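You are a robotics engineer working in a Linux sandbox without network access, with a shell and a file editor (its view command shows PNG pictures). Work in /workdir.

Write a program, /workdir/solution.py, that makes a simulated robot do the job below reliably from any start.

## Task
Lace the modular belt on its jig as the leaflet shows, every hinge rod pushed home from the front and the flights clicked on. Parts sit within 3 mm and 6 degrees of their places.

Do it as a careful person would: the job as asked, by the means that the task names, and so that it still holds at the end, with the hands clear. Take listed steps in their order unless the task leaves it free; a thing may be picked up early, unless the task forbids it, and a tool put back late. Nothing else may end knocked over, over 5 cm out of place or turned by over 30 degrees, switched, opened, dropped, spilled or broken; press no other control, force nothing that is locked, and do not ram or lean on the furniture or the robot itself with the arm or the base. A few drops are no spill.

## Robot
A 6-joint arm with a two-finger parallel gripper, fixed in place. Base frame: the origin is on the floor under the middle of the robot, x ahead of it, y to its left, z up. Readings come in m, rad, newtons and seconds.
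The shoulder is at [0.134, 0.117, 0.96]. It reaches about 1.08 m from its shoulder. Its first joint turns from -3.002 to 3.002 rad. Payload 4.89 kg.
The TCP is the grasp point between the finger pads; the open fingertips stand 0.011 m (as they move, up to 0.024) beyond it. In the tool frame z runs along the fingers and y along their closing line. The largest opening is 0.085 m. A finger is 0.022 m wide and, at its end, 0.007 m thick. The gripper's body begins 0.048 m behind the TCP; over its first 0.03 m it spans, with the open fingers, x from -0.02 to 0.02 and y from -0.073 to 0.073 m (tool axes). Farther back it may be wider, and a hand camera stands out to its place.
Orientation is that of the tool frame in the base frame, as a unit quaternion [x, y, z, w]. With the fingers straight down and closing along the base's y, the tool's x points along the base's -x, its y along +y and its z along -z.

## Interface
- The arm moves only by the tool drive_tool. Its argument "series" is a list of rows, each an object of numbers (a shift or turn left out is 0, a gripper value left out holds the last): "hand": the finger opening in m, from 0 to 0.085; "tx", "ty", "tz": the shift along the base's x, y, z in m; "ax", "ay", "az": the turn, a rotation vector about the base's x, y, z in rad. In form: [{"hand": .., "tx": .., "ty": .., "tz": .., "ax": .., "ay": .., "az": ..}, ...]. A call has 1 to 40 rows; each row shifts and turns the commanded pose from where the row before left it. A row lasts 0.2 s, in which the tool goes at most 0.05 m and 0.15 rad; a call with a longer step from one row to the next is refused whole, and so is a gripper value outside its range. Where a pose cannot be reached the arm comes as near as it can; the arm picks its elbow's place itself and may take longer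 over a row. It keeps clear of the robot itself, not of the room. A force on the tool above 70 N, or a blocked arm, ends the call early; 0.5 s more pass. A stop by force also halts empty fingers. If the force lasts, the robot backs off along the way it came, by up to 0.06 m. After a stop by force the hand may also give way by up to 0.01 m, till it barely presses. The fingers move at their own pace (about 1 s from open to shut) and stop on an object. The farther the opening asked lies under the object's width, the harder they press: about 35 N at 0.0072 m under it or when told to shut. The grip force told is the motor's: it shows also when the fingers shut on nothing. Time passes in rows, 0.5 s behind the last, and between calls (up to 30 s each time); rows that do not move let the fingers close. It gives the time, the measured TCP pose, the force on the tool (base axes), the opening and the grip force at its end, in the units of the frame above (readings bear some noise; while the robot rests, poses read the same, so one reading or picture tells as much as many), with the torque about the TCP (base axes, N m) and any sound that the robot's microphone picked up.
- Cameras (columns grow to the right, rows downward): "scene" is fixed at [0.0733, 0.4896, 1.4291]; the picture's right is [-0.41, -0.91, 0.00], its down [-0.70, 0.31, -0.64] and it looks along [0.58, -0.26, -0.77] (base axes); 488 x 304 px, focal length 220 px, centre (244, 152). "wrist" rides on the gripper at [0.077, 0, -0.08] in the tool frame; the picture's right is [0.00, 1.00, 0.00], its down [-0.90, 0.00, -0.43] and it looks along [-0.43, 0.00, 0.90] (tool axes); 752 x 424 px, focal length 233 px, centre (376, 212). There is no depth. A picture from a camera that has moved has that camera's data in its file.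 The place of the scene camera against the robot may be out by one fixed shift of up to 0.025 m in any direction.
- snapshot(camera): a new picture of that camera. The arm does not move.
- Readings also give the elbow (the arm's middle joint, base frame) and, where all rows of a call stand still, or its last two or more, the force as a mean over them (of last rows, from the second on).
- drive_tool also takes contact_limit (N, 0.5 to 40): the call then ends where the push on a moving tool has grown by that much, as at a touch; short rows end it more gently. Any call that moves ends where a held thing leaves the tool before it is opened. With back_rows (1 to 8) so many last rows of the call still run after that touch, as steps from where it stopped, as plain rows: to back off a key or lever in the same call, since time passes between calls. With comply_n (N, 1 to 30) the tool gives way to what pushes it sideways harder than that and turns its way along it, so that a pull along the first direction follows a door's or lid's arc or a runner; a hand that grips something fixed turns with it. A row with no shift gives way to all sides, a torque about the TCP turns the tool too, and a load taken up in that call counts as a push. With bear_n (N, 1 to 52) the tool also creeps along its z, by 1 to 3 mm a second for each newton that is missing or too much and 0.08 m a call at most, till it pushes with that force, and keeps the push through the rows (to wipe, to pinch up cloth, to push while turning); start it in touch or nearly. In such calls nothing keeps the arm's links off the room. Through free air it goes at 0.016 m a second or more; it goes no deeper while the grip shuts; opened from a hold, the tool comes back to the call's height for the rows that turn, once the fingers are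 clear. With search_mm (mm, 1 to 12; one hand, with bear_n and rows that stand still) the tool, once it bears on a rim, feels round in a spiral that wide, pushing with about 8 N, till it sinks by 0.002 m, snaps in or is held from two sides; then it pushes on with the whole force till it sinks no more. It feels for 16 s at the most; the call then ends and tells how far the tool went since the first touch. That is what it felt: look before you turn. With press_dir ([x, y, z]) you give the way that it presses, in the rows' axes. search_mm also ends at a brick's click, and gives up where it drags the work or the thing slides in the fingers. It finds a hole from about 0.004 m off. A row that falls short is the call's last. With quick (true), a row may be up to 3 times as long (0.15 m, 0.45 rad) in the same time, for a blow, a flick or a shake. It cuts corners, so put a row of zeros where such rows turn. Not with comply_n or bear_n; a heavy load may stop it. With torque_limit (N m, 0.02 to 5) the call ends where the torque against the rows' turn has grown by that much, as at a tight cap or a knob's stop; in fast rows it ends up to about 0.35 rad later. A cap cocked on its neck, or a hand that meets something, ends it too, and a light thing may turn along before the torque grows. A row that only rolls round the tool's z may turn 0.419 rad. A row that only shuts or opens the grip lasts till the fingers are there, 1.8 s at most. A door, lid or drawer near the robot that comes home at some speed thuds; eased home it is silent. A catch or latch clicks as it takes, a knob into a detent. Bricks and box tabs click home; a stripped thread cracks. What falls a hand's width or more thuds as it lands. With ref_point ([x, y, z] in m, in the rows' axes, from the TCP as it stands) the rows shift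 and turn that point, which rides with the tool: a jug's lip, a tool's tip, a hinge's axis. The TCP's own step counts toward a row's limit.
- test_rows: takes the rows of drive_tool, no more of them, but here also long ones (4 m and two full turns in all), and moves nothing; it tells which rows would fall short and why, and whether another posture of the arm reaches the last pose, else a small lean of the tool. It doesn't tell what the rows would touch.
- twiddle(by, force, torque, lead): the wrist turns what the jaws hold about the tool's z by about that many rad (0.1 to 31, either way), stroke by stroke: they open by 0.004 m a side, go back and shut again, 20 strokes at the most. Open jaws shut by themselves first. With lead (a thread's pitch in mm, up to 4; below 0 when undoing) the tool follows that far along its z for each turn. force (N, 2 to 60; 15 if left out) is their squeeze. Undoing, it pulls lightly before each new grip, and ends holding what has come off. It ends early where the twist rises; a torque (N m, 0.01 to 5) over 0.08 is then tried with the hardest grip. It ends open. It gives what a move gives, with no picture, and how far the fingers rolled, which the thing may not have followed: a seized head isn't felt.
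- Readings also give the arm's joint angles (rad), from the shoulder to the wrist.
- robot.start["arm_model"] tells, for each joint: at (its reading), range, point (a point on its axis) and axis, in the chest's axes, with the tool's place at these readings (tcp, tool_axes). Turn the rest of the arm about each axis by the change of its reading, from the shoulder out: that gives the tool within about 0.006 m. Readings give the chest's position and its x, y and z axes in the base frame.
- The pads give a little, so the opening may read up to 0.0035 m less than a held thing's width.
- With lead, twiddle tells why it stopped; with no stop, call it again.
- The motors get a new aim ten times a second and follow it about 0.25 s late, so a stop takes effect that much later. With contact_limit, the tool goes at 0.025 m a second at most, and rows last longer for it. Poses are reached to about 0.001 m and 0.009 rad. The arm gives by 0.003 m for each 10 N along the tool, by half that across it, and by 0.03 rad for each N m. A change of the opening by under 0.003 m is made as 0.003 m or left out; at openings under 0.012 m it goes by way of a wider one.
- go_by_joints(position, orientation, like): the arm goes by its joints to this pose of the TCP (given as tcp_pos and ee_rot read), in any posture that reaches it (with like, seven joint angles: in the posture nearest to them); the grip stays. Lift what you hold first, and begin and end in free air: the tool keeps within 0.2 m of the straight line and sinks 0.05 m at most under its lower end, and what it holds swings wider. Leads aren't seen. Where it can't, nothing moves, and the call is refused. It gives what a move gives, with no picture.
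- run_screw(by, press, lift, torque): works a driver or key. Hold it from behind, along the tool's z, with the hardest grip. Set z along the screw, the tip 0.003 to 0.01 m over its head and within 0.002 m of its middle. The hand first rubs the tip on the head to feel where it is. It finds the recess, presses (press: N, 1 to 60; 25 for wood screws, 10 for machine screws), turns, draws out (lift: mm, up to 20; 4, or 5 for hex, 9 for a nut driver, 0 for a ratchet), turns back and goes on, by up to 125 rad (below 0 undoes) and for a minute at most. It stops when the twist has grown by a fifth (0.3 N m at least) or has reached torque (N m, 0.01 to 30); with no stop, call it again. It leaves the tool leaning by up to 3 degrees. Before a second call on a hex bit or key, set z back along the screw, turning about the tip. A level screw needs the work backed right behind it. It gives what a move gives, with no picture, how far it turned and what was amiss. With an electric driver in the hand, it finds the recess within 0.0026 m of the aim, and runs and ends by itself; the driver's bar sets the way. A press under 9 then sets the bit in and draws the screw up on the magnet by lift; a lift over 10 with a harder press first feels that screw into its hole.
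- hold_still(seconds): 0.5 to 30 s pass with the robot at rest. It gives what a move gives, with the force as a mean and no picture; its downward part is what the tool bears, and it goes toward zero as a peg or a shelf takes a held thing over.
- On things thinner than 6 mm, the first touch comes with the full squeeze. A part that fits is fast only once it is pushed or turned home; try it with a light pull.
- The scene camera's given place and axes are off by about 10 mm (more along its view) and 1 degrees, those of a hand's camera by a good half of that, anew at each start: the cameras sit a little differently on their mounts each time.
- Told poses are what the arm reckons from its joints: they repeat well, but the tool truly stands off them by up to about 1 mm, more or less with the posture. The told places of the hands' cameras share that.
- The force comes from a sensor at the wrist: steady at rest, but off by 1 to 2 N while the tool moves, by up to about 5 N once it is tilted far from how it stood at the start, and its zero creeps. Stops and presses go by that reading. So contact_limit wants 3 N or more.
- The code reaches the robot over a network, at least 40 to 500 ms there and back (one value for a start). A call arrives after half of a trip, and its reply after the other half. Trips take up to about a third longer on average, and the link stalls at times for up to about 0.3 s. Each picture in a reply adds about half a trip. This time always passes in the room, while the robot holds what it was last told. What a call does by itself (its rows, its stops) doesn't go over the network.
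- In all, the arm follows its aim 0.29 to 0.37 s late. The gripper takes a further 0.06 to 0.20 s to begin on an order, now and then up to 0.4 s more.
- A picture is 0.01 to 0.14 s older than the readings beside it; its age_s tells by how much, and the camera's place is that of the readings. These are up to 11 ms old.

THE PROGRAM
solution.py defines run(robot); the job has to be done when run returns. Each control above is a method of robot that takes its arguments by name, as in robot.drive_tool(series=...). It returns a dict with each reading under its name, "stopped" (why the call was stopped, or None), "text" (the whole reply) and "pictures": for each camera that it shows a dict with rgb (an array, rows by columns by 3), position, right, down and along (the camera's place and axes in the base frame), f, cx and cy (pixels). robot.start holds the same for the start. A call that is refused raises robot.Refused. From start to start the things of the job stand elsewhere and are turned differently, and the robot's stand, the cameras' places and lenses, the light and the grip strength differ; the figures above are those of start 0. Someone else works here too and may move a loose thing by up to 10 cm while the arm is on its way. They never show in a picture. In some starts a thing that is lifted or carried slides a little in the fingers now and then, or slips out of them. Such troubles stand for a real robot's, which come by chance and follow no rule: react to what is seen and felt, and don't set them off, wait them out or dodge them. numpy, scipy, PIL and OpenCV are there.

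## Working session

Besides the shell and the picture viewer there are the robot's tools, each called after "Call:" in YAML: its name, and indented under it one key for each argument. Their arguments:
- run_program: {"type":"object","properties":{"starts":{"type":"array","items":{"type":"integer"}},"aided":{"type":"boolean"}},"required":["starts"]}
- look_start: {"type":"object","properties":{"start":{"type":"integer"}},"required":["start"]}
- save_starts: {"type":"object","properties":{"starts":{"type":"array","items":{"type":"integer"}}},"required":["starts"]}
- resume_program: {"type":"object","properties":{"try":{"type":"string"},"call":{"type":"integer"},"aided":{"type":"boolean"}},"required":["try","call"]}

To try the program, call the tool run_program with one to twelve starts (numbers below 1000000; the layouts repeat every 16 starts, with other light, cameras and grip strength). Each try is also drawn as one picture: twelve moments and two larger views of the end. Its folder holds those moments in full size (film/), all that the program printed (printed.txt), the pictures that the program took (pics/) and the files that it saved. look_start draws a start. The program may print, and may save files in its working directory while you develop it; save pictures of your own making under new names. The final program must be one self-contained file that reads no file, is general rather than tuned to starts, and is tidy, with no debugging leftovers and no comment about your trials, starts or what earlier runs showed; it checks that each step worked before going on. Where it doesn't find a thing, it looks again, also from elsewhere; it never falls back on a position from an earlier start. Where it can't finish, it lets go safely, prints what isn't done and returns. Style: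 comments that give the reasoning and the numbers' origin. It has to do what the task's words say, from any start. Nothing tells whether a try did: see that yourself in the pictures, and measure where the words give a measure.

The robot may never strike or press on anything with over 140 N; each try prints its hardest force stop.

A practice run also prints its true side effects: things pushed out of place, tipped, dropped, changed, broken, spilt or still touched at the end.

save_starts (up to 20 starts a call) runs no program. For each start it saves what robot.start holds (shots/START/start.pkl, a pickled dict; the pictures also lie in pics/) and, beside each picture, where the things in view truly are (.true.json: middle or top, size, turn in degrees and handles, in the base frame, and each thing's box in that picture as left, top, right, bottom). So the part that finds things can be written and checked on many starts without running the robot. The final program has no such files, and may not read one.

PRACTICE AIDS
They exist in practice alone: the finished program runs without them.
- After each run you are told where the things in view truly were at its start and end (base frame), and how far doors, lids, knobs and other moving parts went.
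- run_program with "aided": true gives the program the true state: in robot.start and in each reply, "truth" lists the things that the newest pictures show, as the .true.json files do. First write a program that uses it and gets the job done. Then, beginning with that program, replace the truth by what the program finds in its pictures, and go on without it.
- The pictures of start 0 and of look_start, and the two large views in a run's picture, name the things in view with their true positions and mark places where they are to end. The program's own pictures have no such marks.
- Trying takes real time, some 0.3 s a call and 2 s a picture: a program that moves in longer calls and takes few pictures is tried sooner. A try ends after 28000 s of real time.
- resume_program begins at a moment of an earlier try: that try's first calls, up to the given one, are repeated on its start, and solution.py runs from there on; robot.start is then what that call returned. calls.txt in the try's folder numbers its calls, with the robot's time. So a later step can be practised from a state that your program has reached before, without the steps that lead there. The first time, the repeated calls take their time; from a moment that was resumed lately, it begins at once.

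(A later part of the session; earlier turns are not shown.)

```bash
        return fit.moved[:3] if filled > 0.6 and fit.support > 0.42 else None


EOF
cat > src/e_hands.py <<'EOF'
# ----------------------------------------------------------------------- handling parts

HOVER = 43  # mm over a grasp: the part is in full view, and once lifted it clears the rest
SNUG = 1.4  # mm that the fingers keep from other things; sight and arm err by about 1 mm


class Grasp:
    """A way to take a part: the tool's pose, the way out, the opening before, the width held."""

    def __init__(self, tool, out, opening, width, cost):
        self.tool, self.hover = tool, pose(HOVER * MM * out) @ tool
        self.opening, self.width, self.cost = opening * MM, width * MM, cost


def pinch(tilt, lift, width, height):
    """The tool's pose over a thing `height` mm tall that stands on the origin, pads along y.

    The fingertips' lowest edge, when they are `width` mm apart, stays `lift` mm over the origin,
    and what the pads have beside the thing is centred on it.
    """
    attitude = hand_down((0, 0, 0), 0, tilt)
    pad = apply(attitude, grid(range(-11, 12), [0], finger_length(width * MM) - np.arange(30)))
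    lowest = pad[:, 2].min()
    x, y, _ = pad[pad[:, 2] < lowest + np.clip(height - lift, 0.1, 12) * MM].mean(0)
    return pose([-x, -y, lift * MM - lowest]) @ attitude


def holds(part, direct):
    """Where a part can be pinched: (its axis to close along, width, point, lifts, cost), in mm.

    The lifts are heights of the fingertips over the part's lowest point.
    """
    if part.shape is ROD:
        # For the belt, the pads' front edge stays 1.5 mm short of the head's face, so that the
        # head meets the belt first.
        if direct:
            return [(0, 11.2, (0, -12.5, 0), (-1.4, 2), 0)]
        return [(0, 11.2, (0, -6, 0), (-1.4, 2, 4.5), 0), (0, 5.6, (0, 22, 0), (-2.5, 0), 10)]
    # A lift of 8 clears the jig's plate. A standing flight is held by the upper half of its
    # foot, which keeps the fingertips off the rods' heads later.
    lifts = (4.5 if part.shape is FLIGHT and part.upright else 2.2, 8)
    ways = [(1, 56, 0)]
    if not direct:
        ways += [(0, 19.7 if part.shape is FLIGHT else 54, 10)]
    if part.upright:
        return [(axis, width, (0, 0, 7), lifts, cost) for axis, width, cost in ways]
    # Held nearer its top, a part that is turned upright reaches the bench before the fingers.
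    return [(axis, width, (0, 0, rise), lifts + (15, 24), cost + rise / 4)
            for axis, width, cost in ways for rise in (7, 12, 16, 20)]


def grasps(part, direct):
    """Ways to take a part, the best first.

    The direct ones come from straight above and suit the belt. The others may lean, so as to
    reach farther or to turn the part over, or take it by other faces.
    """
    tilts = [0] if direct else (-70, -64, -50, -42, -34, -25, -13, 0, 13, 25, 34, 40)
    # A rod goes into the belt with the camera on its head's side.
    sides = [-1] if direct and part.shape is ROD else (1, -1)
    found = []
    for axis, width, point, lifts, cost in holds(part, direct):
        line, spot = part.pose[:3, axis], apply(part.pose, np.array(point) * MM)
        if abs(line[2]) > 0.75:
            continue
        line = unit(line * [1, 1, abs(line[2]) > 0.05])  # less slope is the sight's scatter
        out = unit(UP - line * line[2])
        heights = (apply(part.pose, part.shape.corners) - spot) @ out / MM
        low, high = (-width / 2, width / 2) if part.shape is ROD else (min(heights), max(heights))
        frame = pose(spot + low * MM * out)
        for side, tilt, lift in itertools.product(sides, tilts, lifts):
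            if lift < high - low - 4:
                frame[:3, :3] = np.stack([np.cross(side * line, out), side * line, out], 1)
                tool = frame @ pinch(tilt, lift, width, high - low)
                price = cost + abs(tilt) / 5 + 2 * lift + abs(Posture(tool).roll) / 10
                found += [Grasp(tool, out, width + play, width, price - play / 4)
                          for play in ((11, 6) if part.shape is ROD else (16, 7))]
    return sorted(found, key=lambda grasp: grasp.cost)


def fits(obstacles, tool, hover, openings):
    """Whether the hand can come from the hover to this pose, and open and shut there."""
    return Posture(tool).possible and all(
        obstacles.room(T, hand_balls(opening)) > SNUG
        for T in (tool, hover, (tool + hover) / 2) for opening in openings)


class Hands(Cell):
    """Taking parts up and putting them down."""

    def usable_grasps(self, part, obstacles, direct):
        return (grasp for grasp in grasps(part, direct)
                if fits(obstacles, grasp.tool, grasp.hover, (grasp.opening, grasp.width)))

    def direct_grasp(self, part, obstacles):
        """A grasp with which the part can go straight to the belt, or None."""
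        return first_found(self.usable_grasps(part, obstacles, True)) if part.upright else None

    def on_bench(self, spot):
        """Whether a spot lies among points that are known to be on the bench."""
        bounds = cv2.convexHull(np.float32(self.ground)[:, :2].copy())
        return cv2.pointPolygonTest(bounds, spot[:2].tolist(), False) > 0

    def free_spots(self, part, near):
        """Places on the bench with room for a part and the open fingers, the nearest first."""
        others = Obstacles(0, self.solids(without=part) + [(WORKROOM, self.jig)])
        spots = [self.bench_spot(x, y) for x in range(-440, 441, 40) for y in range(-140, 221, 40)]
        spots = [spot for spot in spots if self.on_bench(spot)
                 and others.gap(np.r_[spot, 58 * MM][None]) > 0
                 and all(np.linalg.norm(spot - point) > 0.15 for point in self.shunned)
                 and Posture(hand_down(spot + 0.15 * UP, bearing(spot))).possible]
        return sorted(spots, key=lambda spot: np.linalg.norm(spot - near))

    def landing(self, held, opening, rest, spots, obstacles, most=3.5):
        """Where a held part can be set down in this rest: (tool's pose, part's pose) or None.

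        Where the fingers would touch the bench first, the part may fall the last `most` mm.
        """
        lowest = min((apply(rest @ inv(held.pose), hand[:, :3])[:, 2] - hand[:, 3]).min()
                     for hand in (hand_balls(opening), hand_balls(opening - 12 * MM))) / MM
        fall = max(0, SNUG + 0.1 - lowest)
        if fall > most:
            return None
        yaws = bearing(self.jig[:, 0]) + np.array([0, 30, -30, 60, -60, 90])
        for spot, yaw, back in itertools.product(spots[:12], yaws, (0, 180)):
            end = Part(held.shape, pose(spot) @ turn(z=yaw + back) @ rest)
            tool = raised(end.pose @ inv(held.pose), fall)
            if fits(obstacles, tool, raised(tool, HOVER), [opening]) and (
                    not end.upright or self.direct_grasp(end, obstacles)):
                return tool, end.pose
        return None

    def plan_grasp(self, part):
        """How to take a part (None if it can't be), and whether it can go straight to the belt.

        One that lies too far off, hemmed in or on its side is first set down somewhere better.
        """
        obstacles = self.obstacles(without=part)
        grasp = self.direct_grasp(part, obstacles)
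        if grasp:
            return grasp, True
        spots = self.free_spots(part, part.middle)
        usable = list(self.usable_grasps(part, obstacles, False))
        for rest, grasp in itertools.product(RESTS[part.shape][:1 if part.upright else 3], usable):
            held = Part(part.shape, inv(grasp.tool) @ part.pose)
            if self.landing(held, grasp.width + 12 * MM, rest, spots, obstacles):
                return grasp, False
        return None, False

    def plan_drag(self, part):
        """The tool's pose with shut fingertips on a part and a clear way to draw it, or None."""
        obstacles, balls = self.obstacles(without=part), hand_balls(0)
        beside = Obstacles(0, self.solids(without=part))
        body = part_balls(part.shape, part.pose)
        top = np.r_[part.middle[:2], apply(part.pose, part.shape.pieces[0])[:, 2].max()]
        outward = bearing(top - SHOULDER)
        for length, veer in itertools.product((90, 50), (0, 25, -25, 50, -50, 90, -90, 135, -135)):
            way = apply(turn(z=outward + veer), [-length * MM, 0, 0])
            steps = np.linspace(0, 1, 7)[:, None] * way
            gaps = [beside.gap(body + np.r_[step, 0]) for step in steps]
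            if min(gaps) < min(gaps[0], 4) - 0.5 or gaps[-1] < 20 or not self.on_bench(top + way):
                continue
            for tilt, aside in itertools.product((0, 15, 25, 34, 42, 50), (0, 20, -20, 45, -45)):
                tool = pose(top) @ turn(z=outward + aside) @ pinch(tilt, 0, 0, 0)
                if fits(obstacles, tool, raised(tool, HOVER), [0]) and all(
                        obstacles.room(pose(step) @ tool, balls) > SNUG for step in steps):
                    return tool, way
        return None

    def drag(self, part, tool, way):
        """Slides a part along under the fingertips, which hold better than the bench does."""
        self.arm.grip(0)
        self.travel(raised(tool, HOVER))
        self.arm.feel(raised(tool, -15), 4, 2)
        self.arm.drive(rows_between(pose(), pose(way), 5), bear_n=8, press_dir=(-UP).tolist())
        self.arm.move(raised(self.arm.pose, HOVER))
        self.arm.grip(WIDE)
        part.pose, part.studied = pose(way) @ part.pose, False
        self.inspect(part)

    def pick(self, part):
        """Takes a part up; True if it is held so that it can go straight to the belt."""
        for looks in range(3):
            grasp, direct = self.plan_grasp(part)
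            if grasp is None:
                raise Trouble(f"there is no room to take a {part.shape.name}")
            if looks and within(grasp.hover, self.arm.pose, 10, 10):
                break
            self.travel(grasp.hover)
            self.arm.grip(grasp.opening)
            if part.studied or looks == 2:
                break
            self.inspect(part)
        part.quality = 0  # should the grasp fail, the part is not as it seemed
        self.arm.grip(grasp.opening)
        self.arm.move(grasp.hover, 1.2)
        if self.arm.feel(grasp.tool, 5, 4) > 2.5:
            self.arm.move(grasp.hover)
            raise Trouble(f"the fingers met something on their way to a {part.shape.name}")
        self.arm.move(grasp.tool, 1.2)
        self.arm.grip(0)
        if abs(self.arm.width - grasp.width) > 3 * MM:
            self.let_go(grasp.opening)
            raise Trouble(f"the fingers did not close on the {part.shape.name} as they should")
        self.arm.holds = self.arm.width
        # The pads centre the part and square it up, but along them it stays where it lay.
        x, _, z = misfit(self.arm.pose, grasp.tool)[0]
        self.held = Part(part.shape, shift(x, 0, z) @ inv(grasp.tool) @ part.pose)
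        self.loose.remove(part)
        self.arm.move(grasp.hover)
        return direct

    def check_held(self):
        """Looks whether the part still sits in the fingers as it was taken, or has merely sunk.

        One picture tells the part's pitch between the pads only to some 3 degrees, which is
        worse than the grasp does; so a free fit counts only where it is clearly the better.
        """
        view, tool, shape = self.look(), self.arm.pose, self.held.shape
        # The camera looks along the gap between the fingers, so they hide nothing of it.
        layers = [(view, shape, np.zeros_like(view.blocked))]
        guess, pads = tool @ self.held.pose, tool @ shift(z=15)
        steady = Fit(layers, guess, pads, (0.2, 0.2, 1.5, 0.1, 0.1, 0.3), (4, 3, 2, 1.5))
        slid = max((Fit(layers, guess, pads, (2, 0.3, 6, 0.3, 12, 0.5), start=(x, 0, z, 0, pitch, 0))
                    for x, z, pitch in ((0, 0, 0), (5, 0, 0), (-5, 0, 0), (0, 6, 0),
                                        (0, 2, 12), (0, 2, -12))), key=lambda fit: fit.count)
        self.fits = steady, slid
        if slid.count < 1.25 * steady.count + 10 and steady.support > 0.35 and steady.moved[2] < 3:
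            self.held.pose = inv(tool) @ steady.pose
            return
        if slid.support > 0.35:
            self.held.pose = inv(tool) @ slid.pose
        raise Trouble(f"a {shape.name} has slid in the fingers")

    def let_go(self, opening):
        self.arm.grip(opening)
        self.held = None
        self.arm.move(raised(self.arm.pose, HOVER))

    def put_down(self):
        """Sets the held part down on a free spot, upright if the arm can manage that."""
        held, opening, obstacles = self.held, self.arm.width + 12 * MM, self.obstacles()
        spots = self.free_spots(None, self.arm.pose[:3, 3])
        landing = first_found(self.landing(held, opening, rest, spots, obstacles, most)
                              for rest in RESTS[held.shape] for most in (3.5, 12))
        if landing is None:
            raise Trouble(f"there is no room to put a {held.shape.name} down")
        tool, end = landing
        self.travel(raised(tool, HOVER + 3))
        if self.arm.feel(raised(tool, -1), 4, 2) > 15:
            self.shunned.append(end[:3, 3])
            raise Trouble("something lies on the spot that was free")
        self.let_go(opening)
        self.loose.append(Part(held.shape, end))

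    def make_room(self, part):
        """Helps a part that no grasp gets at: drags it out, or else takes its neighbour away."""
        plan = self.plan_drag(part)
        if plan:
            return self.drag(part, *plan)
        gaps = {other: np.linalg.norm(other.middle - part.middle) for other in self.loose
                if other is not part}
        neighbour = first_found(other for other in sorted(gaps, key=gaps.get)
                                if gaps[other] < 0.16 and self.plan_grasp(other)[0])
        if neighbour is None:
            part.quality = 0
            raise Trouble(f"a {part.shape.name} lies where the fingers cannot get at it")
        self.shunned.append(part.middle)
        self.pick(neighbour)
        self.put_down()

    def free_hand(self):
        """Leaves the hand empty, open and up; a part that it lost is noted as in doubt."""
        self.arm.holds = 0
        self.arm.drive(3 * Arm.REST)  # fingers that have lost their part shut meanwhile
        if self.held and self.arm.width < 3 * MM:
            self.loose.append(Part(self.held.shape, self.arm.pose @ self.held.pose, 0))
            self.held = None
        if self.arm.pose[2, 3] < self.level + 0.11:
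            self.arm.move(raised(self.arm.pose, 20 if self.held else HOVER))
        if self.held:
            self.put_down()
        self.arm.grip(WIDE)


EOF
cat > src/f_job.py <<'EOF'
# ------------------------------------------------------------------------------- the job

class Job(Hands):
    """The leaflet's steps. Each leaves the hand empty and clear, or raises Trouble."""

    def approach(self, place, lead):
        """Brings the held part to `lead` (a shift) from its place; gives the tool's goal."""
        self.travel(lead @ place @ inv(self.held.pose))
        self.check_held()
        return place @ inv(self.held.pose)

    def lay_module(self, index):
        goal = self.approach(self.place(index), shift(z=32))
        # From 14 mm up, its knuckles run between those of the last module.
        self.arm.move(raised(goal, 17), 0.5)
        if self.arm.feel(raised(goal, -4), 6, 1) - 4 > 1.8:
            self.arm.search(-UP, 10)
        if self.arm.pose[2, 3] - goal[2, 3] > 2.5 * MM:
            self.arm.move(raised(goal, 32))
            raise Trouble("a module does not go down over its tooth")
        self.let_go(68 * MM)

    def push_rod(self, index):
        inward = self.jig[:3, 1]
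        # The rod is 56 mm long, so its point starts 4 mm before the belt.
        back = pose(-60 * MM * inward)
        goal = self.approach(self.place(index), raised(back, 28))
        if self.arm.feel(back @ goal, 5, 4) > 2.5:
            raise Trouble("something lies before the belt")
        self.arm.move(back @ goal, 0.5)
        short = self.arm.feel(pose(8 * MM * inward) @ goal, 35, 2) - 8
        if short > 3:
            self.arm.move(back @ goal)
            raise Trouble("a rod does not go through its hinge")
        self.let_go(22 * MM)

    def click_flight(self, index):
        # A flight is the same either way round.
        place = min((self.place(index), self.place(index) @ turn(z=180)),
                    key=lambda T: abs(Posture(T @ inv(self.held.pose)).roll))
        goal = self.approach(place, shift(z=25))
        snaps = self.arm.snaps
        self.arm.move(raised(goal, 9), 0.5)
        self.arm.feel(raised(goal, -14), 35, 1)
        if self.arm.snaps == snaps:
            self.arm.move(raised(goal, 25))
            raise Trouble("a flight does not click on")
        self.let_go(64 * MM)

    def press_home(self, index, out):
        """Pushes a rod or flight that stands `out` mm off its place with the shut fingertips."""
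        if BELT[index][0] is ROD:
            # The fingers' narrow edge, 11 mm from the TCP, meets the end of the head.
            way, face = self.jig[:3, 1], shift(y=-12.8 - 11, z=-7)
        else:
            way, face = -UP, shift(z=37)
        home = self.place(index) @ face @ turn(z=90) @ pinch(0, 0, 0, 0)
        ready = pose(-(out + 6) * MM * way) @ home
        self.arm.grip(0)
        self.travel(raised(ready, 25))
        if self.arm.feel(ready, 5, 4) > 2.5:
            raise Trouble("something lies in the fingers' way")
        short = self.arm.feel(pose(10 * MM * way) @ home, 35, 1.5) - 10
        self.arm.move(ready)
        self.arm.move(raised(ready, 70))
        self.arm.grip(WIDE)
        if short > 2:
            raise Trouble(f"a {BELT[index][0].name} does not go home")

    def nearly_home(self, part, index):
        """How far (mm) a loose part stands off this place, if a push will do; else None."""
        shape, place = BELT[index][0], self.place(index)
        off, _ = misfit(place, part.pose)
        out, most = (-off[1], 50) if shape is ROD else (off[2], 7 if shape is FLIGHT else 2)
        slid = place @ (shift(y=-out) if shape is ROD else shift(z=out))
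        same_way_up = shape is ROD or part.pose[2, 2] > 0
        if (part.shape is shape and same_way_up and -2 < out < most
                and look_alike(shape, slid, part.pose, 3)):
            return max(out, 0)
        return None

    def fetch(self, index):
        """Gets a part for this place into the fingers, held so that it can be set."""
        shape, place = BELT[index][0], self.place(index)[:3, 3]
        for _ in range(8):
            parts = [part for part in self.loose if part.shape is shape]
            if not parts:
                raise Trouble(f"no {shape.name} is to be seen")
            parts.sort(key=lambda part: (not part.studied,
                                         not self.direct_grasp(part, self.obstacles(part)),
                                         np.linalg.norm(part.middle - place)))
            part = first_found(part for part in parts if self.plan_grasp(part)[0])
            if part is None:
                self.make_room(parts[0])
            elif self.pick(part):
                return
            else:
                self.put_down()
        raise Trouble(f"a {shape.name} cannot be got the right way into the fingers")

    def clear_jig(self):
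        """Takes away what has fallen on the jig or stands where the hand has to work."""
        room = Obstacles(0, [(WORKROOM, self.jig)])
        for part in list(self.loose):
            cradled = part.shape is ROD and not part.studied
            if (not cradled and room.gap(part_balls(part.shape, part.pose)) < 0
                    and all(self.nearly_home(part, index) is None for index in range(len(BELT)))):
                if self.plan_grasp(part)[0] is None:
                    self.make_room(part)
                self.pick(part)
                self.put_down()

    def fit_part(self, index):
        shape = BELT[index][0]
        # A part that slipped out just over its place may have all but fallen into it.
        for part in self.loose:
            out = self.nearly_home(part, index)
            if out is not None:
                part.quality = 0
                if shape in (ROD, FLIGHT):
                    self.press_home(index, out)
                self.loose.remove(part)
                self.belt.add(index)
                return
        self.fetch(index)
        {ROD: self.push_rod, FLIGHT: self.click_flight}.get(shape, self.lay_module)(index)
        if self.seated(self.look(), index) is None:
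            self.loose.append(Part(shape, self.place(index), 0))
            raise Trouble(f"a {shape.name} is not seen in its place")
        self.belt.add(index)

    def check_belt(self):
        """Looks the belt over; pushes back a rod that has crept out, and notes what is amiss."""
        # With a rod through it, a module stays where it is.
        pinned = {index - step for index in self.belt if BELT[index][0] is ROD for step in (6, 7)}
        if not self.belt:
            return
        self.arm.grip(WIDE)
        views = list(self.views(self.station(x, -25, 95) for x in (-65, 65)))
        amiss = []
        for index in sorted(self.belt - pinned):
            nearest = sorted(views, key=lambda view: np.linalg.norm(
                view.camera[:3, 3] - self.place(index)[:3, 3]))
            off = first_found(self.seated(view, index) for view in nearest)
            if off is None:
                amiss.append(index)
            elif BELT[index][0] is ROD and off[1] < -1.5:
                self.press_home(index, -off[1])
        for index in amiss:
            self.belt.remove(index)
            self.loose.append(Part(BELT[index][0], self.place(index), 0))
        if amiss:
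            raise Trouble(f"a {BELT[amiss[0]][0].name} has come out of its place")

    def lace(self):
        """Does what is left of the leaflet's three steps, and checks the belt after each."""
        self.clear_jig()
        self.check_belt()
        for index in range(len(BELT)):
            if index not in self.belt:
                self.fit_part(index)
                if index in (6, 12, 15):
                    self.check_belt()


def run(robot):
    job = Job(robot)
    job.survey()
    job.take_stock()
    for troubles in range(14):
        try:
            if troubles:
                job.free_hand()
                job.restock()
            job.lace()
            break
        except Trouble as trouble:
            print(trouble)
    job.arm.grip(WIDE)
    job.travel(job.station(0, -100, 180)[0])
EOF
python3 - <<'EOF'
p='/workdir/dev/hook.py'; s=open(p).read()
s=s.replace("(p.shape.name, p.pose, p.quality) for p in job.loose","(p.shape.name, p.pose, p.quality, p.studied) for p in job.loose")
s=s.replace("[Part(SHAPES[n], T, q) for n, T, q in d['loose']]","[Part(SHAPES[n], *r) for n, *r in d['loose']]")
s=s.replace("'drag', 'check', 'check_belt', 'recover', 'finish'","'drag', 'make_room', 'check_belt', 'free_hand', 'restock', 'press_home', 'clear_jig', 'finish'")
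s=s.replace("_ch = Job.check_held","""_st = Job.study
def _study(self, shape, spot):
    say('> study', shape.name, jrel(pose(spot))); n = len(self.loose); LOG['depth'] += 1
    try: _st(self, shape, spot)
    finally: LOG['depth'] -= 1
    say('  studied:', LOG.get('stray'), *([tell(self.loose[-1]), versus(self.loose[-1])] if len(self.loose) > n else ['NOTHING']))
Job.study = _study
_fs = find_stray
def find_stray(*a):
    r = _fs(*a); LOG['stray'] = r and round(float(r[0]), 2); return r
_se = Job.seated
def _seated(self, view, index):
    r = _se(self, view, index)
    if r is None or np.linalg.norm(r) > 1.5: say('seated', index, r)
    return r
Job.seated = _seated
_ch = Job.check_held""")
s=s.replace("    t0 = time.process_time()\n    try:\n        _run(Spy(robot))","    t0 = time.process_time()\n    global print\n    _p = print; print = lambda *a, **k: _p(*a, **k) if 'file' in k else say('PRINT', *a)\n    try:\n        try: _run(Spy(robot))\n        finally: print = _p")
s=s.replace("print(traceback.format_exc()[-200:])","print(traceback.format_exc()[-100:])")
s=s.replace("print('cpu', time.process_time() - t0, 'calls', LOG['calls'], 'pics', LOG['pics'])","print('cpu', round(time.process_time() - t0), 'pics', LOG['pics'], 'belt', LOG['job'] and len(LOG['job'].belt))")
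open(p,'w').write(s)
p='/workdir/dev/off.py'; s=open(p).read()
s=s.replace("[Part(SHAPES[n],T,q) for n,T,q in d['state']['loose']]","[Part(SHAPES[n],*r) for n,*r in d['state']['loose']]; job.shunned=d['state'].get('shunned',[])")
open(p,'w').write(s)
p='/workdir/dev/t2.py'; s=open(p).read()
s=s.replace("job.held=None","job.held=None; job.shunned=[]").replace("            try: g,d=job.plan_grasp(part)\n            except Trouble as e:","            g,d=job.plan_grasp(part)\n            if g is None:")
open(p,'w').write(s)
EOF
./build.sh hook; time python3 dev/t2.py
```

```text
1811 solution.py
0 7.7s 2:o72z28 6:[r0.92 t13 w56 ->t13 up1 [-320.  180.]] 15:[r0.78 t0 w56 ->t0 up-0 [142. 140.]] 15:[r0.79 t40 w56 ->t-64 up1 [160. 140.]]
1 0.3s 
2 0.7s 4:FAIL r=1.025 6:[r1.01 t25 w56 ->t25 up1 [-360.   60.]]
4 1.5s 5:[r0.52 t0 w54 ->t0 up1 [-240.  -60.]] 6:FAIL r=0.939
5 1.7s 15:[r0.92 t13 w56 ->t13 up1 [320. 140.]]
6 7.3s 15:[r0.81 t0 w56 ->t0 up-0 [182. 180.]] 15:[r0.81 t40 w56 ->t-64 up1 [200. 180.]]
7 10.1s 5:[r0.77 t0 w54 ->t0 up1 [-240.  -60.]] 6:[r0.94 t13 w56 ->t13 up1 [-400.  -20.]] 15:[r0.79 t0 w56 ->t0 up-0 [222.  60.]] 15:[r0.79 t40 w56 ->t-64 up1 [240.  60.]]
8 1.5s 5:[r1.01 t25 w54 ->t25 up1 [-160.  140.]] 6:[r0.94 t13 w56 ->t13 up1 [-280.  100.]]
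9 5.0s 1:o72z28 15:[r0.69 t40 w56 ->t-64 up1 [280. 180.]]
10 2.7s 5:[r0.95 t13 w56 ->t13 up1 [-320.  100.]] 6:[r0.92 t13 w56 ->t13 up1 [-440.  -20.]] 15:[r0.76 t-13 w56 ->t-13 up1 [120. 140.]]
12 1.2s 5:[r0.93 t13 w56 ->t13 up1 [-240.  180.]]
13 0.9s 0:o72z28 6:[r0.95 t13 w54 ->t13 up1 [-360.  180.]]
14 0.7s 
15 9.0s 15:[r0.71 t-13 w56 ->t-13 up-0 [ 22. 140.]] 15:[r0.77 t40 w56 ->t-64 up1 [ 40. 140.]]
real	0m50.524s
user	0m50.604s
sys	0m0.052s
```

```bash
cd /workdir; ls; wc -l src/*.py dev/*.py; cat build.sh
```

```text
__pycache__
build.sh
dev
pics
runs
shots
solution.py
src
start0
   208 src/a_models.py
   472 src/b_vision.py
   245 src/c_arm.py
   291 src/d_cell.py
   285 src/e_hands.py
   180 src/f_job.py
   130 dev/hook.py
     9 dev/m1.py
    49 dev/m2.py
    61 dev/m3.py
    16 dev/m4.py
    13 dev/m5.py
    15 dev/m6.py
    28 dev/maps.py
    41 dev/off.py
    18 dev/t1.py
    35 dev/t2.py
     8 dev/t3.py
    12 dev/t4.py
    44 dev/util.py
    57 dev/vis.py
     6 dev/x1.py
    21 dev/x2.py
     6 dev/x3.py
    16 dev/x4.py
    26 dev/x5.py
    41 dev/xlib.py
  2333 total
#!/bin/sh
# ./build.sh         final program
# ./build.sh X ...   practice program with dev/hook.py and dev/X.py appended
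cd /workdir
cat src/[a-z]_*.py > solution.py
if [ -n "$1" ]; then cat dev/hook.py >> solution.py; for f in "$@"; do [ "$f" = hook ] || cat dev/$f.py >> solution.py; done; fi
python3 -m py_compile solution.py && wc -l solution.py
```

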